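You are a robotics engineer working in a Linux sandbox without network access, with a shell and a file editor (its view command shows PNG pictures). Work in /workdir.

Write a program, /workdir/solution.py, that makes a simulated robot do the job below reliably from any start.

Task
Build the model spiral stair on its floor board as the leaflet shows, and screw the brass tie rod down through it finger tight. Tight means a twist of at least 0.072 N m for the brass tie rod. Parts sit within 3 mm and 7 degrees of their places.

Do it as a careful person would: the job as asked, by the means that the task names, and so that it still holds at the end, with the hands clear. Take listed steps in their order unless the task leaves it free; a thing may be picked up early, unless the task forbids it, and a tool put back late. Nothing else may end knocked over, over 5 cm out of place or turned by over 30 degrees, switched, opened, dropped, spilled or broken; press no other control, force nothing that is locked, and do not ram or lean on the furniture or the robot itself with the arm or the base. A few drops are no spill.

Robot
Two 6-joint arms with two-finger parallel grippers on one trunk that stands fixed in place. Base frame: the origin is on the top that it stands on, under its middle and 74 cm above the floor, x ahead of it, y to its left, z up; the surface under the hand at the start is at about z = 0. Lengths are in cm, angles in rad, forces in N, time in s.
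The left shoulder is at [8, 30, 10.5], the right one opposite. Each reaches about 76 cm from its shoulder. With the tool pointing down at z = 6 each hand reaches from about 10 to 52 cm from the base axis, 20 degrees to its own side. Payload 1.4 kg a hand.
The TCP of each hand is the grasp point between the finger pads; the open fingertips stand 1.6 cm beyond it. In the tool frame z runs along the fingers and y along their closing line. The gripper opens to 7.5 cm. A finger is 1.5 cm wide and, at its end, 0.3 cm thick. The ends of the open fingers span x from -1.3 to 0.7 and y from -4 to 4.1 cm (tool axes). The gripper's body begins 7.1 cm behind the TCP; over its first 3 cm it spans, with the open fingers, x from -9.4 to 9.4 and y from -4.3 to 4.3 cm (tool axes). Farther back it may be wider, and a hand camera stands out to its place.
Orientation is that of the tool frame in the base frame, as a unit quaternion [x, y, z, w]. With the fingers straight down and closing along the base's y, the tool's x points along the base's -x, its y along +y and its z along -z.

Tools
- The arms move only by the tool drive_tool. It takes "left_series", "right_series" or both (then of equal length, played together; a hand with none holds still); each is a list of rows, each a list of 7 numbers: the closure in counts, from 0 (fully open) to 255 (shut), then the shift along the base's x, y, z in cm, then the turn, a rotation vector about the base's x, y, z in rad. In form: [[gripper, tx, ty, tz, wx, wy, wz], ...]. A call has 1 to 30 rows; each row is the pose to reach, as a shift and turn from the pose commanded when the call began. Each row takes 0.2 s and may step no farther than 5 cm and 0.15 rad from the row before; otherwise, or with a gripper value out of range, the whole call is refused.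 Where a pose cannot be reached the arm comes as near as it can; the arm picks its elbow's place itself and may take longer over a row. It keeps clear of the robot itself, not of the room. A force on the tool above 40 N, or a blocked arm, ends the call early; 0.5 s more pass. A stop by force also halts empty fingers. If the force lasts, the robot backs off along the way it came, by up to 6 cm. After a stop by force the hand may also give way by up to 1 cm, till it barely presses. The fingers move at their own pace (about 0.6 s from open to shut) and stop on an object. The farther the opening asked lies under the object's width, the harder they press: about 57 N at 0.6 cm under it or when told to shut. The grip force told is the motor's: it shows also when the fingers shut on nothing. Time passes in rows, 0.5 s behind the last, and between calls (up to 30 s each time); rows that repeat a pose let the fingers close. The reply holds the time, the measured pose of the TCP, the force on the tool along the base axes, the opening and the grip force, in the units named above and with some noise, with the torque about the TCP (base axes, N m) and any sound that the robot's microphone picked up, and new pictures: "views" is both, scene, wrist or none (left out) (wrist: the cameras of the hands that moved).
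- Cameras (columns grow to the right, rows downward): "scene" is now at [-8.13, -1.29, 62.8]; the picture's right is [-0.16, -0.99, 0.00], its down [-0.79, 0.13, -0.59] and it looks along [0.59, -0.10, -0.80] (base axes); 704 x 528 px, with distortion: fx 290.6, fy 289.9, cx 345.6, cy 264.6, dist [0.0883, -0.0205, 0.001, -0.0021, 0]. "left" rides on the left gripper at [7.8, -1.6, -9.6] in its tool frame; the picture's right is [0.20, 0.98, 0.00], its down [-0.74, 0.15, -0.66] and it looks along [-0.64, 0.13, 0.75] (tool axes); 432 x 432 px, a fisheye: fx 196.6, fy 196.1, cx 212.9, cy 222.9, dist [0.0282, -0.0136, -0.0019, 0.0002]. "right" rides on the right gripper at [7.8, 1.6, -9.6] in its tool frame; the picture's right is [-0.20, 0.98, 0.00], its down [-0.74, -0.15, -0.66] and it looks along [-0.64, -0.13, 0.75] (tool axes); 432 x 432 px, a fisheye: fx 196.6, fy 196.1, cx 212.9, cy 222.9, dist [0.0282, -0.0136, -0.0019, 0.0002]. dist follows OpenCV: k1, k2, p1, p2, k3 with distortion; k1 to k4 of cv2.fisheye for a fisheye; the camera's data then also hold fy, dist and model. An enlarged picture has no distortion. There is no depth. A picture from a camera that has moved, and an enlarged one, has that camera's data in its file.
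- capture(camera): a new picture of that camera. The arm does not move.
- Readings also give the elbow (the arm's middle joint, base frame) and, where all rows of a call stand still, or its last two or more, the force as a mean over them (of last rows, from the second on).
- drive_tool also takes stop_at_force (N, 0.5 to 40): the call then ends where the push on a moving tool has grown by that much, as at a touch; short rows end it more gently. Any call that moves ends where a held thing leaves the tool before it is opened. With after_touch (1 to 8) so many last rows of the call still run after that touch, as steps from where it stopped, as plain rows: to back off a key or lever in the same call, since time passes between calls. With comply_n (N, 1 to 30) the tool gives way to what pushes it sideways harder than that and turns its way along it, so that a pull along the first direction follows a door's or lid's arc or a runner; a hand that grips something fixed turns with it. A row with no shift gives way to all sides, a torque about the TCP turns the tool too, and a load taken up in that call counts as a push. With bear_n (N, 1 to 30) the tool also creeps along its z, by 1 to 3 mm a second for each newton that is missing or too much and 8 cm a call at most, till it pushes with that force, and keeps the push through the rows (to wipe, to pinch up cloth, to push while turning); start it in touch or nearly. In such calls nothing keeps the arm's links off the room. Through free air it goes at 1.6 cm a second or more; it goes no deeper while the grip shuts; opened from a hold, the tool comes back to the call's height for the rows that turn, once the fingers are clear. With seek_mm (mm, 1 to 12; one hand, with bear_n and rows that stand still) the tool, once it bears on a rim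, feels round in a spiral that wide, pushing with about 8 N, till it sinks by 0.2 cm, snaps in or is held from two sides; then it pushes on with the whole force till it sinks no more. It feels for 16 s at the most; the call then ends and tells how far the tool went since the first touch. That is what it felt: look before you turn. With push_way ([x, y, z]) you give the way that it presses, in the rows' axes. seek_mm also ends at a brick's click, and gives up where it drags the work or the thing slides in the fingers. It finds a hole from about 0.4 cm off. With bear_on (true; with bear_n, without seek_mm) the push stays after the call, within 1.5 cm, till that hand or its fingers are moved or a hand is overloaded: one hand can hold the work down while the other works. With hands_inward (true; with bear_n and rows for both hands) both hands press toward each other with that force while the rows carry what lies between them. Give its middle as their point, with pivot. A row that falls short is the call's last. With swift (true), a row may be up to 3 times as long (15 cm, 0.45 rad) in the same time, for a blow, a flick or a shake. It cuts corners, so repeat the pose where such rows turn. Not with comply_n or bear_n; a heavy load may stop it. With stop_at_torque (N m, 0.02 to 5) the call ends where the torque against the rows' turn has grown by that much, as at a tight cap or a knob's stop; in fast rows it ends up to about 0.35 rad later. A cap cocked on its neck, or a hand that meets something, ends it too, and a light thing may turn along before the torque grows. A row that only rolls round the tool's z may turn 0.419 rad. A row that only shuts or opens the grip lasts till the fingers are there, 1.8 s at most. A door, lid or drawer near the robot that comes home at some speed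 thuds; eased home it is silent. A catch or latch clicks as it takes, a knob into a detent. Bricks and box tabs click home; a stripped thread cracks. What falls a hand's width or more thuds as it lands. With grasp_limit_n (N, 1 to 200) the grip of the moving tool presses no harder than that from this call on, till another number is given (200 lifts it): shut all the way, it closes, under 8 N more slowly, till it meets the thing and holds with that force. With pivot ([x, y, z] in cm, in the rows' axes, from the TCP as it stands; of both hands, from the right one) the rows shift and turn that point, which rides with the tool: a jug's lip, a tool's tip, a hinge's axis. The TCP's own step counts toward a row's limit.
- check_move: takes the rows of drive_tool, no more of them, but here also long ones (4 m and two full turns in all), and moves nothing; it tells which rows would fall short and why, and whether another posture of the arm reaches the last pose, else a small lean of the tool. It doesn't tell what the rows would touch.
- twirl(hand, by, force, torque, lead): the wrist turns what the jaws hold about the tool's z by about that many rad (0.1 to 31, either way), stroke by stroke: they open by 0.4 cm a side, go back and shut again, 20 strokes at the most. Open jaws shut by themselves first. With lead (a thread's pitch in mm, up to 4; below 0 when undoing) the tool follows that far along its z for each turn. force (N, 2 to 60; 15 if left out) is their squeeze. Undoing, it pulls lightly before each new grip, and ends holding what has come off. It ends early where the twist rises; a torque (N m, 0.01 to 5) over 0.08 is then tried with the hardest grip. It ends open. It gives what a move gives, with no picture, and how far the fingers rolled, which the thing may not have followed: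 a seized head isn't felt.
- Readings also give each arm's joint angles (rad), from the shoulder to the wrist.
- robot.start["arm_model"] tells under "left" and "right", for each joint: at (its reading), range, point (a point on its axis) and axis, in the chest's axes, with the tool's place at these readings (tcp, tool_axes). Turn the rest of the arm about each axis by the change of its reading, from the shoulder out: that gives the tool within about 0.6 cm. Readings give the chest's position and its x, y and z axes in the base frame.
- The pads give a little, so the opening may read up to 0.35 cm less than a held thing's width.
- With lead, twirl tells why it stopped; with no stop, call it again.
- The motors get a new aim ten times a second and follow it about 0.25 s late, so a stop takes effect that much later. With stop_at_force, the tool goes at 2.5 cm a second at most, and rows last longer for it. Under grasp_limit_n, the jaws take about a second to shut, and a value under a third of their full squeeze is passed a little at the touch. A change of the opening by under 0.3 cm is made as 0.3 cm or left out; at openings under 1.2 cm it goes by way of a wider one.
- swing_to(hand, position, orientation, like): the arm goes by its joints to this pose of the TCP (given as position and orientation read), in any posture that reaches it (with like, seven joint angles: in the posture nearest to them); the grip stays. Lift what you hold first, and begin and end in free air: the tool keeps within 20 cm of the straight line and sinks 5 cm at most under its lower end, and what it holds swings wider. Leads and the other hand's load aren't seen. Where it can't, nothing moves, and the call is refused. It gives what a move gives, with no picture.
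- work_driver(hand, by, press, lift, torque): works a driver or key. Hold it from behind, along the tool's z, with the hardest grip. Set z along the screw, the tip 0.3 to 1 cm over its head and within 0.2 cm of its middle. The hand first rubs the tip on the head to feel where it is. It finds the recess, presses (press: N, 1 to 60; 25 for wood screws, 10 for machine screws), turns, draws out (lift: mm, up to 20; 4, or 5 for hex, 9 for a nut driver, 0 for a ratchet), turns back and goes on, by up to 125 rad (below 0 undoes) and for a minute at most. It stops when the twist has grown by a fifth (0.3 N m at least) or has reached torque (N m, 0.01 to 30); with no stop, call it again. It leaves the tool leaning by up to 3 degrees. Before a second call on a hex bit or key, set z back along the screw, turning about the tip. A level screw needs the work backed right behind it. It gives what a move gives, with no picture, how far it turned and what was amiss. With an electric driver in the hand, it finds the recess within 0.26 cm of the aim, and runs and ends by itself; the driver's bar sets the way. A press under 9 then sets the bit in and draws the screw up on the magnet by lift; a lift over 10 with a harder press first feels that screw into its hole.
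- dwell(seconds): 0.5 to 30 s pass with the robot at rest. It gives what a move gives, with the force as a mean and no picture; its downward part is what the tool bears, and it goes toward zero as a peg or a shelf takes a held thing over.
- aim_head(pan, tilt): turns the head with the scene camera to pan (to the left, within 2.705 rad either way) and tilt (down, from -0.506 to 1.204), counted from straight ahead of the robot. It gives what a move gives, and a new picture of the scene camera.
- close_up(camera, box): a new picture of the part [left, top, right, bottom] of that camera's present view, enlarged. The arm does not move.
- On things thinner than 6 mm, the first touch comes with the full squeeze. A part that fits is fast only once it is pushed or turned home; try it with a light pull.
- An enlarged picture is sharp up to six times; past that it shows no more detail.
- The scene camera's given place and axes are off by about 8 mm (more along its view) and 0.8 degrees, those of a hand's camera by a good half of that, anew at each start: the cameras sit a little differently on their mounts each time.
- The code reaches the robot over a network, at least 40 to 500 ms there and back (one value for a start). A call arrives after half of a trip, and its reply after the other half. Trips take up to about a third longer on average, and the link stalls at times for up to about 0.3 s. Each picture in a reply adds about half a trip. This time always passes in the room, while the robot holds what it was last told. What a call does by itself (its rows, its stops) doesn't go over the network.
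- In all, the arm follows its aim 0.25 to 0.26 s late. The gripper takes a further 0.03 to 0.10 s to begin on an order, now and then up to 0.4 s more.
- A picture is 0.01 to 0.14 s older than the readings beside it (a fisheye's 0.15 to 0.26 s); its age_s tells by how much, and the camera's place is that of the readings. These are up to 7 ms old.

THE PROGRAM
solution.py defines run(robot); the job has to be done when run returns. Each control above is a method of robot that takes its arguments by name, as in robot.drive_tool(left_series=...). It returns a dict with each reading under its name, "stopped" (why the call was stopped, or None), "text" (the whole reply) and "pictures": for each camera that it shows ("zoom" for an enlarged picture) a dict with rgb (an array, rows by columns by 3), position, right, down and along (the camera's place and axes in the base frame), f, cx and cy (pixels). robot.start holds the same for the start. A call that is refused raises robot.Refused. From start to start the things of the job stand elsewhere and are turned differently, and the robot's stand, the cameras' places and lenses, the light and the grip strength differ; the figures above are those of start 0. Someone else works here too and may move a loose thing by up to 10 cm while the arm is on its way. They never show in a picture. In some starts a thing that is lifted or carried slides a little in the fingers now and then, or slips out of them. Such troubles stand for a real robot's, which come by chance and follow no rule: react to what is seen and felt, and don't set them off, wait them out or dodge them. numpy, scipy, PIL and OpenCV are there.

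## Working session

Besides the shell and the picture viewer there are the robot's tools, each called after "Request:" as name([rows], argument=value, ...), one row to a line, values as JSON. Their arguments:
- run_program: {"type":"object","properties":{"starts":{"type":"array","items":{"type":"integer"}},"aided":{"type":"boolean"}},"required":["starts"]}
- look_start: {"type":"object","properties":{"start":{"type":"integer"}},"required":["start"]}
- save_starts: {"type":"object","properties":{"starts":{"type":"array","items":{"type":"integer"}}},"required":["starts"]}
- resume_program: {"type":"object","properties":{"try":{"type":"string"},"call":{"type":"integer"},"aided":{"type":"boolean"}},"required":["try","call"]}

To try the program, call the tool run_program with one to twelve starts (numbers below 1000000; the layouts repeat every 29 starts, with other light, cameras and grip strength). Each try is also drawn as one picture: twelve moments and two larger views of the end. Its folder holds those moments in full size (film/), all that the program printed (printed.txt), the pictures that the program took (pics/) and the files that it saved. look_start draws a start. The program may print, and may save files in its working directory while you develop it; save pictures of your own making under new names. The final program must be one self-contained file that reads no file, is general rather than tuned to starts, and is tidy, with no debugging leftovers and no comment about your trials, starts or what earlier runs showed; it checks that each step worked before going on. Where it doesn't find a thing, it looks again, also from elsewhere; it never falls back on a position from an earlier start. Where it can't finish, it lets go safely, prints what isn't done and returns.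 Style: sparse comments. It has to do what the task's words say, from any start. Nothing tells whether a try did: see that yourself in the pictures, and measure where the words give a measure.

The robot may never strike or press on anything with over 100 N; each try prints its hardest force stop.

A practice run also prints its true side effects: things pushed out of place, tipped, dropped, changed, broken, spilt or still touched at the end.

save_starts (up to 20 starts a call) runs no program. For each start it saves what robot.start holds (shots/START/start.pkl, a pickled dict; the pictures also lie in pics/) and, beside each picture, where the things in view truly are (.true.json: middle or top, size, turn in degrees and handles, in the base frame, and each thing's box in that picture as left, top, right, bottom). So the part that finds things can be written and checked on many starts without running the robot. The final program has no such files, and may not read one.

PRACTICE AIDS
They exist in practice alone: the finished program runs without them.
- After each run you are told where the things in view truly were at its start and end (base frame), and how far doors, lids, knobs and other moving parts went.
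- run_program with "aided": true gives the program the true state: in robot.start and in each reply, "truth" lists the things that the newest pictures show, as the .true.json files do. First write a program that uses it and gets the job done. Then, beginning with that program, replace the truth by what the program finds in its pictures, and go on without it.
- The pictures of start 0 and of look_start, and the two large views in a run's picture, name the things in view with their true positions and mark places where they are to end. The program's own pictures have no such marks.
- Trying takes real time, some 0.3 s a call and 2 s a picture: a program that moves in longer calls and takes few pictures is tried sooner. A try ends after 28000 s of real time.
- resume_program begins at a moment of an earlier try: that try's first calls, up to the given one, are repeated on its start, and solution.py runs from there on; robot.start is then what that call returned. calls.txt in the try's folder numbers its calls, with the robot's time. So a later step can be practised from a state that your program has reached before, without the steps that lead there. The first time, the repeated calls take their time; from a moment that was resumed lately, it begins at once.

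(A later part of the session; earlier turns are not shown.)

Request:
run_program(starts=[12,45,41,36,43,46], aided=true)

```text
start 12: the program ran to its end; ended at 1537 s after 851 calls; force stops 0; side effects: none; picture: runs/036_start12/film.png
truly, at the start (base frame, cm): stair floor board middle [38.9, 24.4, 3.2], turned -9.0 degrees; stair tread middle [38.8, 56.7, 3.3], turned 171.0 degrees; stair tread middle [13.9, 14.5, 3.3], turned 51.0 degrees; stair tread middle [28.6, 56.1, 3.3], turned 174.0 degrees; stair tread middle [20.9, 29.6, 3.3], turned 55.0 degrees; stair tread middle [35.7, 42.7, 3.3], turned 19.0 degrees; stair tread middle [31.2, 2.9, 3.3], turned 90.0 degrees; stair tread middle [45.3, 40.3, 3.3], turned 85.0 degrees; stair tread middle [16.5, -0.8, 3.3], turned -103.0 degrees; stair tread middle [10.8, 48.8, 3.3], turned -146.0 degrees; stair landing middle [42.8, 7.7, 3.4], turned -180.0 degrees; brass tie rod middle [25.4, 49.1, 9.6], turned 90.0 degrees; red doll t-shirt middle [35.8, -27.8, 2.0], its own corners (two of the hem, then the upper outer ends) [[31.4, -25.7, 0.1], [34.6, -26.1, 0.2], [29.6, -24.8, 0.3], [38.9, -33.2, 0.1]], the middle of its top edge [36.6, -20.9, 0.2], 28% lying open; leaflet middle [62.0, 20.1, 13.3], turned -89.0 degrees; folded red doll t-shirt middle [35.3, -62.7, 1.0], turned -91.0 degrees; folded red doll t-shirt middle [34.5, -63.0, 3.0], turned -89.0 degrees
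truly, at the end (base frame, cm): stair floor board middle [38.9, 24.4, 3.2], turned -9.0 degrees; stair tread middle [39.4, 26.9, 17.0], turned 78.0 degrees; stair tread middle [37.2, 22.3, 6.5], turned -129.0 degrees; stair tread middle [38.1, 26.8, 18.5], turned 108.0 degrees; stair tread middle [39.8, 21.9, 9.5], turned -70.0 degrees; stair tread middle [41.4, 23.9, 12.5], turned -10.0 degrees; stair tread middle [41.4, 25.2, 14.0], turned 19.0 degrees; stair tread middle [40.6, 26.3, 15.5], turned 49.0 degrees; stair tread middle [40.9, 22.7, 11.0], turned -40.0 degrees; stair tread middle [38.5, 21.8, 8.0], turned -99.0 degrees; stair landing middle [35.7, 24.7, 20.0], turned 137.0 degrees; brass tie rod middle [38.9, 24.4, 11.3], turned 7.0 degrees; folded red doll t-shirt middle [34.5, -63.0, 3.0], turned -89.0 degrees; brick panel pack middle [24.5, 65.0, 0.8], turned -10.0 degrees; folded red doll t-shirt middle [35.3, -62.7, 1.0], turned -91.0 degrees; fire log pack middle [35.0, 65.0, 0.9], turned -82.0 degrees
truly, parts that move: brown card box right back ear turns from 90 (shut) to 0 (open) degrees: 0 at the start, 0 to 0 on the way, 0 at the end; brown card box right side turns from 90 (shut) to 0 (open) degrees: -0 at the start, -0 to -0 on the way, -0 at the end; brown card box right front ear turns from 90 (shut) to 0 (open) degrees: -0 at the start, -0 to -0 on the way, -0 at the end; brown card box right lid wing turns from 90 (shut) to 0 (open) degrees: 0 at the start, 0 to 0 on the way, 0 at the end; brown card box lid turns from 90 (shut) to 0 (open) degrees: -0 at the start, -0 to -0 on the way, -0 at the end
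None
real 2640 cpu 109 stack 10 tight True ['the landing will not go onto its seat', 'no tread is to be seen']

start 45: the program ran to its end; ended at 1191 s after 739 calls; force stops 0; side effects: none; picture: runs/036_start45/film.png
truly, at the start (base frame, cm): stair floor board middle [31.4, 33.4, 3.2], turned -85.0 degrees; stair tread middle [14.6, 23.1, 3.3], turned 20.0 degrees; stair tread middle [35.0, 4.5, 3.3], turned 134.0 degrees; stair tread middle [9.7, 52.4, 3.3], turned 169.0 degrees; stair tread middle [32.7, 13.3, 3.3], turned -18.0 degrees; stair tread middle [20.9, 50.8, 3.3], turned -74.0 degrees; stair tread middle [12.0, 14.7, 3.3], turned -177.0 degrees; stair tread middle [27.4, 50.0, 3.3], turned -87.0 degrees; stair tread middle [44.8, 26.9, 3.3], turned 92.0 degrees; stair tread middle [41.8, 49.0, 3.3], turned 55.0 degrees; stair landing middle [22.6, 6.3, 3.4], turned 71.0 degrees; brass tie rod middle [25.4, 59.1, 9.6], turned 90.0 degrees; red doll t-shirt middle [35.8, -17.8, 2.0], its own corners (two of the hem, then the upper outer ends) [[31.4, -15.7, 0.1], [34.6, -16.1, 0.2], [29.6, -14.8, 0.3], [38.9, -23.2, 0.1]], the middle of its top edge [36.6, -10.9, 0.2], 28% lying open; leaflet middle [62.4, 34.0, 13.3], turned -90.0 degrees; folded red doll t-shirt middle [34.5, -53.0, 3.0], turned -89.0 degrees; folded red doll t-shirt middle [35.3, -52.7, 1.0], turned -91.0 degrees
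truly, at the end (base frame, cm): stair floor board middle [31.4, 33.4, 3.2], turned -86.0 degrees; stair tread middle [34.0, 33.5, 17.0], turned 3.0 degrees; stair tread middle [30.3, 31.1, 11.0], turned -116.0 degrees; stair tread middle [29.2, 32.0, 9.5], turned -146.0 degrees; stair tread middle [33.6, 34.8, 18.5], turned 32.0 degrees; stair tread middle [31.6, 30.8, 12.5], turned -86.0 degrees; stair tread middle [28.8, 33.2, 8.0], turned -176.0 degrees; stair tread middle [32.8, 31.3, 14.0], turned -56.0 degrees; stair tread middle [29.0, 34.6, 6.5], turned 154.0 degrees; stair tread middle [33.7, 32.2, 15.5], turned -27.0 degrees; stair landing middle [30.9, 36.6, 20.0], turned 63.0 degrees; brass tie rod middle [31.4, 33.4, 11.3], turned 58.0 degrees; folded red doll t-shirt middle [34.5, -53.0, 3.0], turned -89.0 degrees; folded red doll t-shirt middle [35.3, -52.7, 1.0], turned -91.0 degrees; brick panel pack middle [24.5, 75.0, 0.8], turned -10.0 degrees; fire log pack middle [35.0, 75.0, 0.9], turned -82.0 degrees
truly, parts that move: brown card box right lid wing turns from 90 (shut) to 0 (open) degrees: 0 at the start, 0 to 0 on the way, 0 at the end; brown card box right side turns from 90 (shut) to 0 (open) degrees: -0 at the start, -0 to -0 on the way, -0 at the end
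None
real 2243 cpu 96 stack 10 tight True []

start 41: the program ran to its end; ended at 964 s after 638 calls; force stops 0; side effects: none; picture: runs/036_start41/film.png
truly, at the start (base frame, cm): stair floor board middle [38.9, 24.4, 3.2], turned -9.0 degrees; stair tread middle [38.8, 56.7, 3.3], turned 171.0 degrees; stair tread middle [13.9, 14.5, 3.3], turned 51.0 degrees; stair tread middle [28.6, 56.1, 3.3], turned 174.0 degrees; stair tread middle [20.9, 29.6, 3.3], turned 55.0 degrees; stair tread middle [35.7, 42.7, 3.3], turned 19.0 degrees; stair tread middle [31.2, 2.9, 3.3], turned 90.0 degrees; stair tread middle [45.3, 40.3, 3.3], turned 85.0 degrees; stair tread middle [16.5, -0.8, 3.3], turned -103.0 degrees; stair tread middle [10.8, 48.8, 3.3], turned -146.0 degrees; stair landing middle [42.8, 7.7, 3.4], turned -180.0 degrees; brass tie rod middle [25.4, 49.1, 9.6], turned 90.0 degrees; red doll t-shirt middle [35.8, -27.8, 2.0], its own corners (two of the hem, then the upper outer ends) [[31.4, -25.7, 0.1], [34.6, -26.1, 0.2], [29.6, -24.8, 0.3], [38.9, -33.2, 0.1]], the middle of its top edge [36.6, -20.9, 0.2], 28% lying open; leaflet middle [62.0, 20.1, 13.3], turned -89.0 degrees; folded red doll t-shirt middle [35.3, -62.7, 1.0], turned -91.0 degrees; folded red doll t-shirt middle [34.5, -63.0, 3.0], turned -89.0 degrees
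truly, at the end (base frame, cm): stair floor board middle [38.8, 24.4, 3.2], turned -9.0 degrees; stair tread middle [39.3, 27.0, 17.0], turned 79.0 degrees; stair tread middle [37.1, 22.4, 6.5], turned -129.0 degrees; stair tread middle [37.9, 26.9, 18.5], turned 109.0 degrees; stair tread middle [39.7, 22.0, 9.5], turned -70.0 degrees; stair tread middle [40.8, 22.8, 11.0], turned -40.0 degrees; stair tread middle [41.2, 25.3, 14.0], turned 20.0 degrees; stair tread middle [40.5, 26.4, 15.5], turned 49.0 degrees; stair tread middle [41.3, 24.0, 12.5], turned -10.0 degrees; stair tread middle [38.4, 21.9, 8.0], turned -99.0 degrees; stair landing middle [35.6, 24.7, 20.0], turned 139.0 degrees; brass tie rod middle [38.8, 24.4, 11.3], turned 16.0 degrees; folded red doll t-shirt middle [34.5, -63.0, 3.0], turned -89.0 degrees; brick panel pack middle [24.5, 65.0, 0.8], turned -10.0 degrees; folded red doll t-shirt middle [35.3, -62.7, 1.0], turned -91.0 degrees; fire log pack middle [35.0, 65.0, 0.9], turned -82.0 degrees
truly, parts that move: brown card box right back ear turns from 90 (shut) to 0 (open) degrees: 0 at the start, 0 to 0 on the way, 0 at the end; brown card box right side turns from 90 (shut) to 0 (open) degrees: -0 at the start, -0 to -0 on the way, -0 at the end; brown card box right front ear turns from 90 (shut) to 0 (open) degrees: -0 at the start, -0 to -0 on the way, -0 at the end; brown card box right lid wing turns from 90 (shut) to 0 (open) degrees: 0 at the start, 0 to 0 on the way, 0 at the end
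None
real 1821 cpu 83 stack 10 tight True []

start 36: the program ran to its end; ended at 1334 s after 755 calls; force stops 0; side effects: none; picture: runs/036_start36/film.png
truly, at the start (base frame, cm): stair floor board middle [30.6, -11.7, 3.2], turned -90.0 degrees; stair tread middle [14.1, -21.6, 3.3], turned -159.0 degrees; stair tread middle [22.1, -38.2, 3.3], turned -60.0 degrees; stair tread middle [3.8, 12.7, 3.3], turned 103.0 degrees; stair tread middle [7.7, -12.3, 3.3], turned 173.0 degrees; stair tread middle [38.0, 20.9, 3.3], turned -25.0 degrees; stair tread middle [26.5, -27.7, 3.3], turned 99.0 degrees; stair tread middle [13.7, -2.5, 3.3], turned 86.0 degrees; stair tread middle [31.4, 9.1, 3.3], turned 78.0 degrees; stair tread middle [22.0, 5.2, 3.3], turned 110.0 degrees; stair landing middle [44.6, -27.9, 3.4], turned 171.0 degrees; brass tie rod middle [20.4, 19.1, 9.6], turned 90.0 degrees; fire log pack middle [30.0, 35.0, 0.9], turned -82.0 degrees; brown card box right lid wing middle [27.5, 45.9, 0.2], turned to 0.0 degrees (shut 90.0, open 0.0); brick panel pack middle [19.5, 35.0, 0.8], turned -10.0 degrees; leaflet middle [56.4, 48.5, 13.3], turned -90.0 degrees
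truly, at the end (base frame, cm): stair floor board middle [30.7, -11.7, 3.2], turned -90.0 degrees; stair tread middle [28.0, -11.7, 8.0], turned -180.0 degrees; stair tread middle [33.0, -10.5, 18.5], turned 28.0 degrees; stair tread middle [28.4, -13.0, 9.5], turned -150.0 degrees; stair tread middle [29.4, -14.0, 11.0], turned -120.0 degrees; stair tread middle [30.7, -14.3, 12.5], turned -90.0 degrees; stair tread middle [28.4, -10.4, 6.5], turned 150.0 degrees; stair tread middle [33.3, -11.8, 17.0], turned -1.0 degrees; stair tread middle [32.0, -14.0, 14.0], turned -61.0 degrees; stair tread middle [32.9, -13.1, 15.5], turned -31.0 degrees; stair landing middle [30.5, -8.6, 20.0], turned 58.0 degrees; brass tie rod middle [30.7, -11.7, 11.3], turned 43.0 degrees; brown card box lid middle [27.3, 55.0, 0.2], turned to -0.0 degrees (shut 90.0, open 0.0); brown card box back wall middle [18.8, 55.0, 0.2], turned to -0.0 degrees (shut 90.0, open 0.0); red doll t-shirt middle [30.8, -57.8, 2.0], its own corners (two of the hem, then the upper outer ends) [[26.4, -55.7, 0.1], [29.6, -56.1, 0.2], [24.6, -54.8, 0.3], [33.9, -63.2, 0.1]], the middle of its top edge [31.6, -50.9, 0.2], 28% lying open; brown card box right lid wing middle [27.5, 45.9, 0.2], turned to 0.0 degrees (shut 90.0, open 0.0)
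truly, parts that move: brown card box right lid wing turns from 90 (shut) to 0 (open) degrees: 0 at the start, 0 to 0 on the way, 0 at the end; brown card box lid turns from 90 (shut) to 0 (open) degrees: -0 at the start, -0 to -0 on the way, -0 at the end; brown card box back wall turns from 90 (shut) to 0 (open) degrees: -0 at the start, -0 to -0 on the way, -0 at the end; brown card box right back ear turns from 90 (shut) to 0 (open) degrees: 0 at the start, 0 to 0 on the way, 0 at the end; brown card box right side turns from 90 (shut) to 0 (open) degrees: -0 at the start, -0 to -0 on the way, -0 at the end; brown card box right front ear turns from 90 (shut) to 0 (open) degrees: -0 at the start, -0 to -0 on the way, -0 at the end
None
real 2368 cpu 120 stack 10 tight True ['stopped in row 6 (right hand): the held thing left']

start 43: the program ran to its end; ended at 1066 s after 652 calls; force stops 0; side effects: none; picture: runs/036_start43/film.png
truly, at the start (base frame, cm): stair floor board middle [32.6, -6.0, 3.2], turned -93.0 degrees; stair tread middle [31.3, 26.6, 3.3], turned -148.0 degrees; stair tread middle [29.7, -30.2, 3.3], turned -87.0 degrees; stair tread middle [26.0, 11.8, 3.3], turned 1.0 degrees; stair tread middle [10.6, 0.3, 3.3], turned 138.0 degrees; stair tread middle [15.7, -20.0, 3.3], turned -170.0 degrees; stair tread middle [37.9, -21.7, 3.3], turned 90.0 degrees; stair tread middle [35.0, 16.4, 3.3], turned 110.0 degrees; stair tread middle [29.0, -22.2, 3.3], turned 177.0 degrees; stair tread middle [6.7, 15.6, 3.3], turned -156.0 degrees; stair landing middle [48.1, -25.5, 3.4], turned -92.0 degrees; brass tie rod middle [25.4, 19.1, 9.6], turned 90.0 degrees; fire log pack middle [35.0, 35.0, 0.9], turned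 -82.0 degrees; brick panel pack middle [24.5, 35.0, 0.8], turned -10.0 degrees; brown card box right lid wing middle [32.5, 45.9, 0.2], turned to 0.0 degrees (shut 90.0, open 0.0); brown card box right back ear middle [23.8, 44.8, 0.2], turned to 0.0 degrees (shut 90.0, open 0.0)
truly, at the end (base frame, cm): stair floor board middle [32.5, -5.9, 3.2], turned -93.0 degrees; stair tread middle [31.0, -8.0, 11.0], turned -123.0 degrees; stair tread middle [35.0, -6.0, 17.0], turned -4.0 degrees; stair tread middle [34.6, -7.3, 15.5], turned -34.0 degrees; stair tread middle [30.3, -4.4, 6.5], turned 147.0 degrees; stair tread middle [33.6, -8.2, 14.0], turned -64.0 degrees; stair tread middle [34.8, -4.7, 18.5], turned 25.0 degrees; stair tread middle [30.1, -7.0, 9.5], turned -153.0 degrees; stair tread middle [32.3, -8.4, 12.5], turned -93.0 degrees; stair tread middle [29.9, -5.7, 8.0], turned 177.0 degrees; stair landing middle [32.3, -2.6, 20.0], turned 56.0 degrees; brass tie rod middle [32.5, -5.9, 11.3], turned 73.0 degrees; brown card box back wall middle [23.8, 55.0, 0.2], turned to -0.0 degrees (shut 90.0, open 0.0); brown card box right back ear middle [23.8, 44.8, 0.2], turned to 0.0 degrees (shut 90.0, open 0.0); brown card box middle [14.8, 55.0, 0.2], turned -90.0 degrees; brown card box lid middle [32.3, 55.0, 0.2], turned to -0.0 degrees (shut 90.0, open 0.0)
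truly, parts that move: brown card box right lid wing turns from 90 (shut) to 0 (open) degrees: 0 at the start, 0 to 0 on the way, 0 at the end; brown card box right back ear turns from 90 (shut) to 0 (open) degrees: 0 at the start, 0 to 0 on the way, 0 at the end; brown card box back wall turns from 90 (shut) to 0 (open) degrees: -0 at the start, -0 to -0 on the way, -0 at the end; brown card box lid turns from 90 (shut) to 0 (open) degrees: -0 at the start, -0 to -0 on the way, -0 at the end
None
real 2005 cpu 93 stack 10 tight True []

start 46: the program ran to its end; ended at 1146 s after 717 calls; force stops 0; side effects: none; picture: runs/036_start46/film.png
truly, at the start (base frame, cm): stair floor board middle [32.5, -8.0, 3.2], turned -90.0 degrees; stair tread middle [13.8, 16.0, 3.3], turned -156.0 degrees; stair tread middle [47.2, -21.4, 3.3], turned 116.0 degrees; stair tread middle [46.9, -5.7, 3.3], turned -163.0 degrees; stair tread middle [16.9, -17.7, 3.3], turned 123.0 degrees; stair tread middle [32.0, 12.4, 3.3], turned 124.0 degrees; stair tread middle [8.0, -1.1, 3.3], turned 99.0 degrees; stair tread middle [43.2, 15.2, 3.3], turned -133.0 degrees; stair tread middle [38.3, -22.8, 3.3], turned -72.0 degrees; stair tread middle [41.4, 25.7, 3.3], turned 23.0 degrees; stair landing middle [36.5, -38.8, 3.4], turned -127.0 degrees; brass tie rod middle [25.4, 19.1, 9.6], turned 90.0 degrees; fire log pack middle [35.0, 35.0, 0.9], turned -82.0 degrees; brick panel pack middle [24.5, 35.0, 0.8], turned -10.0 degrees; brown card box right lid wing middle [32.5, 45.9, 0.2], turned to 0.0 degrees (shut 90.0, open 0.0); brown card box right back ear middle [23.8, 44.8, 0.2], turned to 0.0 degrees (shut 90.0, open 0.0)
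truly, at the end (base frame, cm): stair floor board middle [32.3, -7.9, 3.2], turned -89.0 degrees; stair tread middle [29.7, -7.9, 8.0], turned -179.0 degrees; stair tread middle [34.6, -6.6, 18.5], turned 29.0 degrees; stair tread middle [31.1, -10.1, 11.0], turned -119.0 degrees; stair tread middle [30.1, -9.2, 9.5], turned -149.0 degrees; stair tread middle [34.9, -7.9, 17.0], turned -1.0 degrees; stair tread middle [33.6, -10.1, 14.0], turned -60.0 degrees; stair tread middle [30.0, -6.6, 6.5], turned 151.0 degrees; stair tread middle [32.4, -10.5, 12.5], turned -89.0 degrees; stair tread middle [34.6, -9.2, 15.5], turned -30.0 degrees; stair landing middle [32.0, -4.7, 20.0], turned 59.0 degrees; brass tie rod middle [32.3, -7.9, 11.3], turned 91.0 degrees; brown card box back wall middle [23.8, 55.0, 0.2], turned to -0.0 degrees (shut 90.0, open 0.0); brown card box middle [14.8, 55.0, 0.2], turned -90.0 degrees; brown card box right back ear middle [23.8, 44.8, 0.2], turned to 0.0 degrees (shut 90.0, open 0.0); brown card box lid middle [32.3, 55.0, 0.2], turned to -0.0 degrees (shut 90.0, open 0.0)
truly, parts that move: brown card box right lid wing turns from 90 (shut) to 0 (open) degrees: 0 at the start, 0 to 0 on the way, 0 at the end; brown card box right back ear turns from 90 (shut) to 0 (open) degrees: 0 at the start, 0 to 0 on the way, 0 at the end; brown card box back wall turns from 90 (shut) to 0 (open) degrees: -0 at the start, -0 to -0 on the way, -0 at the end; brown card box lid turns from 90 (shut) to 0 (open) degrees: -0 at the start, -0 to -0 on the way, -0 at the end; brown card box right side turns from 90 (shut) to 0 (open) degrees: -0 at the start, -0 to -0 on the way, -0 at the end
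None
real 2190 cpu 85 stack 10 tight True []
```

```bash
cd /workdir; grep -n "SETBACK\|SEATED\|BARRED" runs/036_start12/log.txt | cut -c1-200; awk '/SEATED 8/{f=1} f' runs/036_start12/log.txt | grep -v "detect\|settle\|pulse\|lower\|route\|   top\|recognise" | cut -c1-210 | head -90
```

```text
92:[67 106s] SEATED 0 0.153
127:[101 164s] SEATED 1 -0.05
164:[137 221s] SEATED 2 -0.227
198:[169 275s] SEATED 3 -0.373
249:[209 334s] SEATED 4 -0.181
282:[240 384s] SEATED 5 -0.236
331:[281 447s] SEATED 6 0.285
378:[320 512s] SEATED 7 0.535
418:[356 573s] SEATED 8 0.038
625:[504 795s] SETBACK the landing will not go onto its seat mate:1997 < place:2020 < advance:2468 < proceed:2489 < work:2509
648:[522 828s] SETBACK no tread is to be seen choose:1787 < step:2059 < advance:2458 < proceed:2489 < work:2509
719:[576 907s] SEATED 9 1.353
[356 573s] SEATED 8 0.038
[357 577s] STATE 0357
[357 577s] plan [(9, 0, 6.2)]
[357 577s] CHOSE left landing [  44.65    9.9     0.   -179.02    0.      0.  ] grasp yaw -156.0 tilt 0.42 [0.63 0.28 1.97] False
[360 583s] glance innovation [ 1.47  2.89  0.29  0.16 -0.03  0.15] 1 1
[364 587s] near [ 1.12  1.64 -1.01 -0.23  0.22  0.1 ] 0.945
[367 594s] gripped 1.88 23.3 [ 0.4  -0.32  0.74 -0.31 -0.23  0.05]
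[370 597s] in hand [ 0.12  0.56  0.36 -0.42 -0.07 -0.91] 0.894 1.88
[374 603s] sight: part in seat [ 2.26 18.4  27.8  -0.35 -0.22  0.06] 0.91 0.823 innov [-0.4   0.4   0.63  0.17 -0.31 -0.19] F [-0.7  0.9 -1.2]
[381 614s] sight: part in seat [ 1.45 -0.11  8.91 -0.68  0.9   0.48] 0.878 0.844 innov [ 0.68  1.14  0.12  0.04 -0.32 -0.2 ] F [-0.9  0.2 -1.3]
[384 618s] sight: part in seat [ 1.58  1.47  8.96 -0.52  1.13  0.34] 0.899 0.837 innov [-0.13 -0.13 -0.14  0.06 -0.14  0.11] F [ 0.1  0.3 -1.5]
[391 629s] sight: part in seat [ 1.43  1.05  8.83 -0.53  1.26  0.42] 0.908 0.849 innov [ 0.12 -0.47 -0.24 -0.   -0.07 -0.06] F [-1.6  0.5 -2. ]
[398 639s] sight: part in seat [ 0.88  1.57  9.   -0.52  1.49  0.35] 0.899 0.841 innov [-0.31 -0.14  0.09  0.   -0.04 -0.01] F [-1.7  0.3 -2.1]
[405 650s] sight: part in seat [ 0.91 -0.16  8.6   0.23  1.37  0.52] 0.876 0.876 innov [ 0.7   0.49 -0.11 -0.05  0.09 -0.2 ] F [0.  0.  0.2]
[409 655s] sight: part in seat [-0.25 -1.74  6.92 -0.82  2.39  0.64] 0.896 0.788 innov [ 0.38 -0.58  0.17 -0.49 -1.53 -0.8 ] F [-0.9  0.4  3.1]
[416 666s] sight: part in seat [-2.49  0.53  7.57  0.66 -0.24  0.23] 0.898 0.855 innov [-0.72 -0.1   0.37  0.55  1.33  0.88] F [ 0.3 -0.5 -0.2]
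[423 676s] sight: part in seat [ 2.72  1.65  7.45 -0.46  0.11  0.38] 0.877 0.841 innov [-0.3   0.15 -0.19 -0.02  0.05 -0.  ] F [ 0.6 -0.6  1.1]
[427 682s] sight: part in seat [ 1.13  0.31  9.86 -0.04  0.55  0.43] 0.896 0.877 innov [ 0.34  0.12 -0.29 -0.06  0.13 -0.25] F [ 1.3 -1.1  1.7]
[433 690s] sight: part in seat [-7.37 -3.89  7.14  0.58  1.28  0.68] 0.903 0.51 innov [-1.12  0.39 -0.   -0.01 -0.09  0.71] F [0.7 0.  2.9]
[437 696s] sight: part in seat [ 0.04  0.7   9.03 -0.62  0.52  0.4 ] 0.914 0.85 innov [ 1.07  0.19  0.1   0.09 -0.13 -0.43] F [-1.   0.5 -0.5]
[443 705s] sight: part in seat [-7.93 -4.61  7.71 -0.51  0.77  0.2 ] 0.85 0.529 innov [-1.16  0.01  0.32 -0.29  0.26  0.28] F [ 0.3 -0.2  3.4]
[452 719s] sight: part in seat [ 0.5   0.48  8.86 -1.73  0.78  0.94] 0.904 0.864 innov [ 1.01 -0.42 -0.5   0.21 -0.21 -0.45] F [-1.1  0.  -0.8]
[456 725s] sight: part in seat [-0.17  0.28  6.77 -2.43  1.18  1.17] 0.916 0.811 innov [ 0.41 -0.43  0.77 -0.1  -0.98 -0.05] F [-1.5 -0.3  1.5]
[461 732s] sight: part in seat [ 0.69  0.38  7.98 -0.97  0.35  0.55] 0.894 0.838 innov [-0.36  0.69 -0.92  0.1   0.78  0.03] F [0.8 0.1 0. ]
[466 739s] sight: part in seat [ 2.51  0.78  7.43 -0.99  0.27  0.39] 0.91 0.837 innov [ 0.16 -0.19 -0.07 -0.03 -0.09 -0.01] F [0.6 0.5 0.4]
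[473 749s] sight: part in seat [ 0.52  0.35  8.52 -1.08  0.89  0.61] 0.907 0.82 innov [ 0.14 -0.03  0.05  0.05 -0.04 -0.14] F [-1.3  0.2 -0.7]
[477 754s] sight: part in seat [ 2.49  0.09  8.22 -1.37  0.64  0.39] 0.906 0.82 innov [-0.29 -0.48 -0.01 -0.09 -0.   -0.12] F [-0.9  0.3  0.4]
[480 758s] sight: part in seat [ 2.26  1.19  8.23 -1.23  0.86 -0.1 ] 0.907 0.794 innov [-0.1   0.01  0.21 -0.03 -0.02 -0.09] F [ 0.3  0.3 -0.5]
[486 767s] sight: part in seat [ 1.26  0.81  6.81 -1.46  2.69  0.51] 0.895 0.763 innov [ 0.89  0.33 -0.16 -0.29 -1.89 -0.08] F [-0.3 -0.2  1.8]
[492 776s] sight: part in seat [-3.97 -1.78  8.18  0.45 -0.49 -0.46] 0.901 0.746 innov [-0.75 -0.22  0.94  0.42  1.78  0.45] F [-1.5  1.1 -1.4]
[497 783s] sight: part in seat [-0.84 -0.82  9.34 -0.08  0.46 -0.12] 0.912 0.762 innov [-0.31  0.08 -0.58 -0.03  0.08 -0.15] F [ 0.2 -0.8  1.3]
[503 792s] sight: part in seat [-1.7  -0.59  6.91  0.98  2.45  0.98] 0.89 0.691 innov [ 1.34 -0.08 -0.25 -0.07 -2.2   0.58] F [ 2.4 -0.6  3.4]
[504 795s] SETBACK the landing will not go onto its seat mate:1997 < place:2020 < advance:2468 < proceed:2489 < work:2509
[504 795s] STATE 0504
[510 806s] floor board [37.87 24.68 -0.05 81.69  1.01 -0.22] 1.58
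[511 806s] stack level 9 [ 0.78  1.67  0.   -0.03 -0.   -1.49] 0.296 137
[512 806s] stack level 8 [ 1.99 -0.78  0.   -0.06 -0.04 11.53] 0.459 134
[513 806s] stack level 7 [ 0.29 -0.43 -0.   -0.17 -0.12 -0.05] 0.758 231
[513 806s] set down [0. 0. 1.] [44.65  9.9   0.  ] 1
[517 817s] in hand [-0.17  0.98  0.1  -0.04  0.12 -0.09] 0.898 1.88
[522 828s] glance innovation [-5.    3.78 -0.12  1.26  2.57 -0.29] 1 1
[522 828s] STATE 0522
[522 828s] plan [(9, 0, 6.4)]
[522 828s] SETBACK no tread is to be seen choose:1787 < step:2059 < advance:2458 < proceed:2489 < work:2509
[522 828s] STATE 0522
[526 836s] floor board [37.9  24.67  0.02 81.45 -0.38 -0.08] 1.682
[527 836s] stack level 8 [ 0.93 -0.18 -0.   -0.17 -0.08 -0.08] 0.983 295
[528 836s] rod in its stand [ 24.52  49.23  -0.17 -89.66  -1.12   0.72] 1.521
[534 836s] parts [('l', 46.0, 10.0, -179.0)]
[534 836s] plan [(9, 0, 7.1)]
[534 836s] CHOSE left landing [  45.86   10.44    0.   -178.55    0.      0.  ] grasp yaw -156.0 tilt 0.42 [0.63 0.28 1.97] False
[537 851s] glance innovation [11.69  4.1   0.22  0.02  0.03  0.17] 1 1
[541 855s] near [ 0.63  1.25 -1.4  -0.18  0.28  0.14] 0.953
[545 864s] gripped 1.89 24.7 [-0.57  0.44  0.52  0.44  0.14 -0.49]
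[548 866s] in hand [-0.14  0.46  0.28 -0.01 -0.06  0.13] 0.904 1.88
[552 873s] sight: part in seat [ 4.   14.21 29.95 -0.71  0.53  0.71] 0.906 0.845 innov [ 2.73  5.49  1.17  0.53 -1.22 -0.12] F [ 0.2  0.1 -0.2]
[557 881s] sight: part in seat [ 0.02 -0.53  9.89 -0.43  1.02  0.05] 0.901 0.875 innov [ 0.24  0.07  0.28 -0.25  0.12 -0.01] F [0.9 0.2 0.2]
[564 891s] sight: part in seat [-1.1   1.23  9.49 -1.26  1.48 -0.49] 0.886 0.857 innov [ 0.31 -0.88 -0.06 -0.06 -0.05 -0.3 ] F [-1.8  0.7 -1.1]
[569 898s] sight: part in seat [0.57 0.02 9.58 0.35 0.63 0.68] 0.865 0.853 innov [-0.13  1.08  0.17  0.14 -0.04  0.27] F [0.1 0.3 0. ]
[573 904s] sight: part in seat [ 0.85  0.34  0.07 -0.15  0.09  0.46] 0.902 0.875 innov [ 0.7  -0.26  0.48 -0.08 -1.01 -0.05] F [-0.3 -0.4 -1.1]
[576 907s] sight: part in seat [ 1.14  0.86 -0.41 -1.15  0.94  0.6 ] 0.917 0.91 innov [-0.35  0.28 -0.34  0.06  0.98  0.03] F [-1.6  0.   0.5]
[576 907s] SEATED 9 1.353
[577 912s] STATE 0577
[577 912s] rod plan 13.879 left tilt 0.8 yaw 20.0
[580 917s] rack [-0.95  1.18  0.1   2.13 -0.36  0.  ]
[582 917s] rod [ 1.76  0.89 -3.49 -0.93  2.01  2.38] 0.926
[586 927s] gripped rod 1.48 19.9
[590 931s] rod held [ 0.32 -2.1   1.06  0.46 -0.08 -0.38] 0.925 1.48
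[590 931s] threading [-30.   0.]
[591 931s]    watch [ 37.98  24.66  16.59 143.02  -0.14   0.35] 0.791 717
[596 940s] rod held [ 0.51 -1.57 -0.11 -4.81  0.03 -4.76] 0.828 1.47
[599 940s] sight rod [   0.21    0.03    1.86 -108.      0.94    3.73] mouth [-0.01 -0.04 18.13] knob [ 0.26 -0.12  1.  ] 0.883 0.793 innov [-0.26  2.71 -2.03  0.48  0.1   0.07] F [-0.8 -0.3 -2.7]
[600 940s]    watch [ 37.98  24.66  16.59 143.02  -0.14   0.35] 0.795 723
[600 940s] STATE over
[603 940s] sight rod [   0.2    -0.03    1.9  -108.73    0.84    3.47] mouth [-0.01 -0.03 18.11] knob [ 0.26 -0.11  1.  ] 0.875 0.823 innov [ 0.02 -0.15 -0.14  0.13  0.26 -0.02] F [-0.8 -0.3 -2.7]
[604 940s]    watch [ 37.99  24.66  16.58 143.02  -0.14   0.35] 0.79 718
[604 940s]    second sight [0.21 0.05 1.94] 0.959 False 1
[604 940s]    tip [-0.01  0.22  1.92] miss 0.649
[609 952s] sight rod [  -0.07    0.32    0.96 -105.72    1.21    1.25] mouth [-0.   -0.02 18.11] knob [ 0.31 -0.11  0.97] 0.895 0.822 innov [-0.39  0.06 -0.02 -0.01  0.06  0.02] F [ 1.5 -0.2  3. ]
[610 952s]    watch [ 37.99  24.66  16.58 143.02  -0.14   0.35] 0.79 713
[610 952s]    second sight [-0.05  0.36  0.92] 0.965 False 1
[610 952s]    tip [-0.38 -0.01  0.94] miss 0.11
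[617 962s] sight rod [   0.04   -0.09    0.42 -107.48    0.49    0.96] mouth [-0.   -0.01 18.1 ] knob [ 0.26 -0.09  1.  ] 0.878 0.811 innov [ 0.31  0.4  -0.57 -0.03 -0.01 -0.  ] F [ 1.4 -0.4  1.6]
[618 962s]    watch [ 37.99  24.66  16.58 143.02  -0.15   0.35] 0.792 714
[618 962s]    second sight [-0.    0.11  0.59] 0.924 False 1
[618 962s]    tip [0.01 0.07 0.47] miss 0.156
[622 968s] sight rod [  -0.02    0.07    0.43 -106.03    0.89    0.68] mouth [-0.   -0.02 18.1 ] knob [ 0.27 -0.12  0.95] 0.881 0.812 innov [-0.32  0.26  0.1   0.01  0.03  0.02] F [ 1.3 -0.1  2.8]
[623 968s]    watch [ 37.99  24.66  16.58 143.02  -0.15   0.35] 0.792 713
[623 968s]    second sight [-0.06  0.2   0.48] 0.918 False 1
[623 968s]    tip [-0.14  0.01  0.41] miss 0.026
```

```bash
cd /workdir/runs/036_start12 && python3 -c "
import cv2,numpy as np
a=[cv2.imread(f) for f in ('d0512_level.jpg','d0527_level.jpg')]
b=cv2.imread('d0433_sight.jpg')
t=np.hstack(a); b=cv2.resize(b,(t.shape[1],int(b.shape[0]*t.shape[1]/b.shape[1])))
cv2.imwrite('/tmp/w/m.png',np.vstack([t,b]))"
```

```text
(no output)
```

View /tmp/w/m.png

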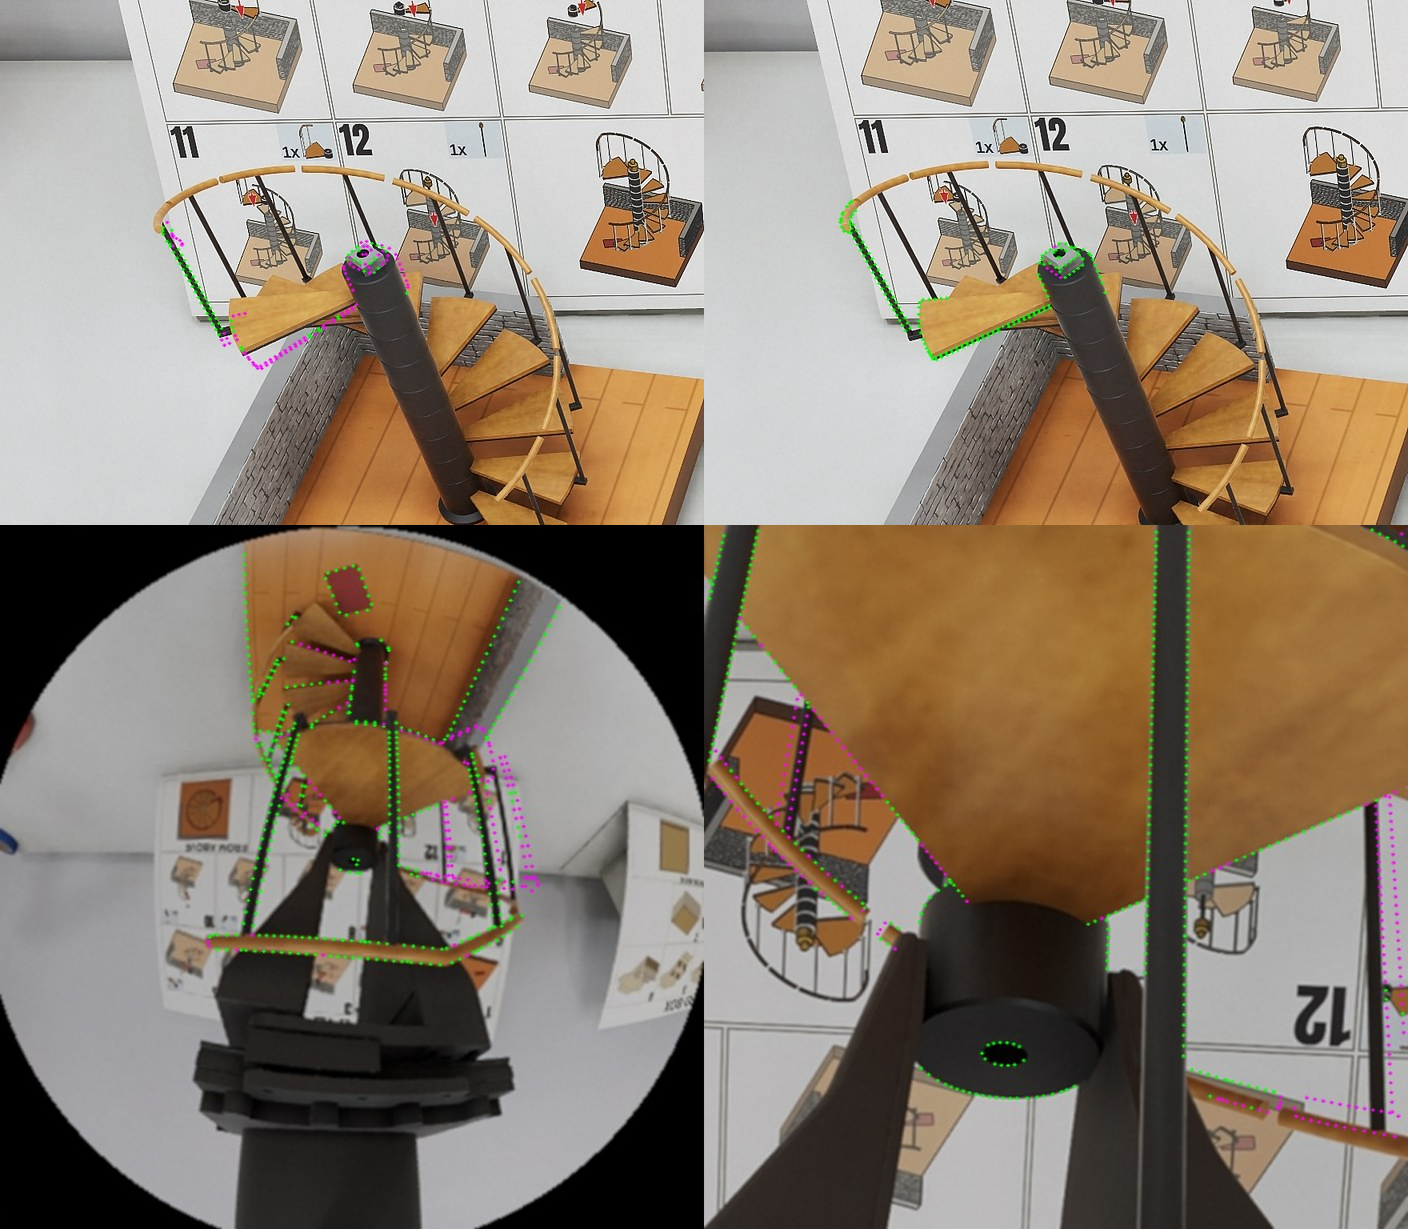

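```bash
cd /workdir && awk '/^\[405 /{f=1} /^\[456 /{f=0} f' runs/036_start12/log.txt | cut -c1-200
```

```text
[405 650s]    top [-0.14 -0.25  0.31  3.73  0.03  0.02]
[405 650s] sight: part in seat [ 0.91 -0.16  8.6   0.23  1.37  0.52] 0.876 0.876 innov [ 0.7   0.49 -0.11 -0.05  0.09 -0.2 ] F [0.  0.  0.2]
[406 653s]       lower 0.6 [ 0.   19.07  0.    0.    0.    0.  ] got [-0.56 10.56 -0.5  -2.76 -1.41  0.05]
[407 655s]       lower 0.562 [ 0.   17.78  0.    0.    0.    0.  ] got [-1.68  9.91 -9.79 -4.54  0.16  0.09]
[409 655s]    top [-0.12 -0.07 -0.09  4.07  0.16 -0.1 ]
[409 655s] sight: part in seat [-0.25 -1.74  6.92 -0.82  2.39  0.64] 0.896 0.788 innov [ 0.38 -0.58  0.17 -0.49 -1.53 -0.8 ] F [-0.9  0.4  3.1]
[410 659s]       lower -0.208 [-0.   -6.35 -0.   -0.   -0.   -0.  ] got [ 0.56 -2.9  -1.08  0.54  0.76 -0.84]
[410 659s]     settle [-2.55 -1.06  0.83  0.73  1.91  0.88]
[411 660s]       pulse [  6.    11.79 -18.77  22.98   9.04  11.41] got [  8.19  18.87 -20.68  19.94  14.84  10.02] slack [13.18 24.1  17.   19.52 11.46 15.44]
[411 660s]     settle [-2.66 -0.5   1.93  0.04  0.97  0.46]
[412 662s]       pulse [ 0.    0.   -9.62 17.11 -2.87  8.79] got [ 1.37  0.95 -2.14  8.53 -1.15  7.69] slack [ 0.    0.   15.85 21.34 14.81 16.28]
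[412 662s]     settle [-0.78  0.22  2.19  0.21  0.5   0.17]
[413 664s]       pulse [ 0.   -6.79  0.    0.    0.    0.  ] got [ 2.44 -4.21  0.09  0.24  1.4   0.91] slack [ 0.   25.01  0.    0.    0.    0.  ]
[413 664s]     settle [-0.28  0.76  0.86  0.2   0.73  0.23]
[414 666s]       pulse [0.   0.   0.   0.   4.37 3.07] got [-1.13  0.2   0.08 -0.14 -0.32 -0.36] slack [ 0.    0.    0.    0.    7.98 16.94]
[414 666s]     settle [-0.38  0.42  0.94  0.21  0.72  0.19]
[416 666s]    top [-0.09 -0.16  0.33  4.23  0.11 -0.04]
[416 666s] sight: part in seat [-2.49  0.53  7.57  0.66 -0.24  0.23] 0.898 0.855 innov [-0.72 -0.1   0.37  0.55  1.33  0.88] F [ 0.3 -0.5 -0.2]
[416 666s]     settle [-3.18  2.1   1.43 -0.44 -0.67 -0.66]
[417 669s]       pulse [ -8.32 -16.79  12.03   0.   -10.89 -15.04] got [ -6.34 -24.28  25.75  -3.42 -10.03 -18.25] slack [12.21 26.56 22.5   0.   15.83 19.43]
[417 669s]     settle [ 2.29 -0.03  1.49 -0.32 -0.57  0.17]
[418 671s]       pulse [ 0.    0.    0.   -8.92  2.51  2.78] got [ 0.44 -0.48  0.12 -4.86  3.07  6.73] slack [ 0.    0.    0.   18.35 12.68 20.37]
[418 671s]     settle [ 1.11  0.07  1.06 -0.27 -0.29 -0.23]
[419 673s]       pulse [ 0.    0.    0.   -4.28  0.   -4.3 ] got [ 1.48  0.04 -0.4  -7.55  0.29 -1.62] slack [ 0.    0.    0.   20.78  0.   17.5 ]
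[419 673s]     settle [-0.83  0.79  0.44 -0.24  0.17 -0.07]
[420 674s]       pulse [0.   0.   0.   3.57 3.07 0.  ] got [-0.64  0.45 -0.08 13.63 -0.12 -0.9 ] slack [ 0.    0.    0.   26.49 12.34  0.  ]
[420 674s]     settle [ 2.54 -0.06  1.47 -0.4  -0.61 -0.06]
[421 676s]       pulse [ 0.    0.    0.   -9.83  0.   -4.8 ] got [ 0.17 -0.23  0.45 -4.9   0.42 -3.26] slack [ 0.    0.    0.   18.82  0.   19.11]
[423 676s]    top [-0.05 -0.38  0.61  4.64  0.2  -0.11]
[423 676s] sight: part in seat [ 2.72  1.65  7.45 -0.46  0.11  0.38] 0.877 0.841 innov [-0.3   0.15 -0.19 -0.02  0.05 -0.  ] F [ 0.6 -0.6  1.1]
[423 676s]     settle [ 1.7  -0.    1.55 -0.36 -0.32  0.45]
[424 680s]       pulse [ 0.   -3.01  0.   -7.3   3.31  7.58] got [ 0.46  0.32 -0.12 -7.13  0.97  4.15] slack [ 0.   22.07  0.   21.78 15.53 18.  ]
[424 680s]     settle [-0.12  0.5   1.14 -0.24  0.06  0.24]
[425 682s]       pulse [ 0.   -3.18  0.    0.    3.29  3.93] got [-0.1  -5.84 -0.19  0.38  3.47  6.21] slack [ 0.   25.4   0.    0.   16.94 20.06]
[425 682s]     settle [ 0.3   0.03 -0.73 -0.21  0.37 -0.17]
[427 682s]    top [-0.16 -0.34  0.03  4.54  0.02  0.03]
[427 682s] sight: part in seat [ 1.13  0.31  9.86 -0.04  0.55  0.43] 0.896 0.877 innov [ 0.34  0.12 -0.29 -0.06  0.13 -0.25] F [ 1.3 -1.1  1.7]
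[428 686s]       lower 0.6 [ 0.   19.08  0.    0.    0.    0.  ] got [ 0.33 12.14  1.45 -3.57 -1.26 -0.8 ]
[429 687s]       lower 0.582 [ 0.   18.42  0.    0.    0.    0.  ] got [-0.47  1.66 -0.27 -2.45  0.18 -0.23]
[430 689s]       lower 1.054 [ 0.   33.28  0.    0.    0.    0.  ] got [ -0.05  12.9  -10.76 -17.91  -0.3   -0.19]
[433 690s]    top [ 0.04  0.02 -0.05  4.58  0.02 -0.01]
[433 690s] sight: part in seat [-7.37 -3.89  7.14  0.58  1.28  0.68] 0.903 0.51 innov [-1.12  0.39 -0.   -0.01 -0.09  0.71] F [0.7 0.  2.9]
[434 694s]       lower -0.186 [-0.   -5.72 -0.   -0.   -0.   -0.  ] got [ 0.43 -2.11 -1.21 -0.13 -0.49  0.59]
[435 696s]     settle [ 0.28  0.44 -0.29 -0.06 -0.18  0.2 ]
[437 696s]    top [-0.01 -0.41  0.27  4.66  0.09 -0.03]
[437 696s] sight: part in seat [ 0.04  0.7   9.03 -0.62  0.52  0.4 ] 0.914 0.85 innov [ 1.07  0.19  0.1   0.09 -0.13 -0.43] F [-1.   0.5 -0.5]
[438 700s]       lower 0.6 [ 0.   18.93  0.    0.    0.    0.  ] got [-0.89 10.4   0.1  -2.88  0.07 -0.26]
[439 702s]       lower 0.589 [ 0.   18.48  0.    0.    0.    0.  ] got [-1.1   3.33 -1.63 -3.61 -0.98  0.32]
[440 704s]       lower 1.057 [ 0.   33.03  0.    0.    0.    0.  ] got [  2.1   13.18 -12.57 -11.58   1.01  -0.06]
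[443 705s]    top [-0.1   0.05 -0.17  4.84  0.07 -0.04]
[443 705s] sight: part in seat [-7.93 -4.61  7.71 -0.51  0.77  0.2 ] 0.85 0.529 innov [-1.16  0.01  0.32 -0.29  0.26  0.28] F [ 0.3 -0.2  3.4]
[444 709s]       lower -0.129 [-0.   -3.96 -0.   -0.   -0.   -0.  ] got [ 0.24 -1.21  0.22 -0.53  0.63  0.75]
[445 710s]     settle [ 1.5  -0.63 -0.19 -0.09  0.02 -0.03]
[446 712s]       pulse [ 0.    0.    0.   -5.97  0.    4.5 ] got [ 0.72  0.08 -0.04 -8.81  0.61  3.44] slack [ 0.    0.    0.   21.88  0.   18.69]
[446 712s]     settle [-0.69  0.08 -0.79  0.05  0.5  -0.19]
[447 714s]       pulse [0.   0.   0.   2.89 0.   0.  ] got [ 0.27 -0.1   0.04  8.82 -0.36  0.32] slack [ 0.    0.    0.   20.49  0.    0.  ]
[447 714s]     settle [ 1.59 -0.18 -0.2  -0.01  0.01 -0.18]
[448 716s]       pulse [ 0.    0.    0.   -5.97  0.   -2.62] got [ 0.28  0.18 -0.53 -8.37  0.12 -1.46] slack [ 0.    0.    0.   20.18  0.   20.03]
[448 716s]     settle [-0.64  0.25 -0.89  0.04  0.5  -0.09]
[449 718s]       pulse [ 0.    0.    0.    2.85  0.   -2.01] got [ 0.43  0.02  0.22  0.05 -0.12  0.21] slack [ 0.    0.    0.   16.93  0.   20.73]
[449 718s]     settle [-0.55  0.41 -0.81  0.05  0.48 -0.07]
[450 719s]       pulse [ 0.    0.    0.    2.64  0.   -4.27] got [-0.71  0.26  0.31  2.61  0.08 -8.95] slack [ 0.    0.    0.   19.93  0.   22.  ]
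[452 719s]    top [-0.36  0.12 -0.17  5.84  0.42 -0.25]
[452 719s] sight: part in seat [ 0.5   0.48  8.86 -1.73  0.78  0.94] 0.904 0.864 innov [ 1.01 -0.42 -0.5   0.21 -0.21 -0.45] F [-1.1  0.  -0.8]
[453 723s]       lower 0.6 [ 0.   18.98  0.    0.    0.    0.  ] got [-1.73  8.34  0.05 -2.19 -0.25 -1.72]
[454 725s]       lower 0.6 [ 0.   18.91  0.    0.    0.    0.  ] got [ 0.    6.08 -5.93 -0.2   0.01 -0.  ]
```

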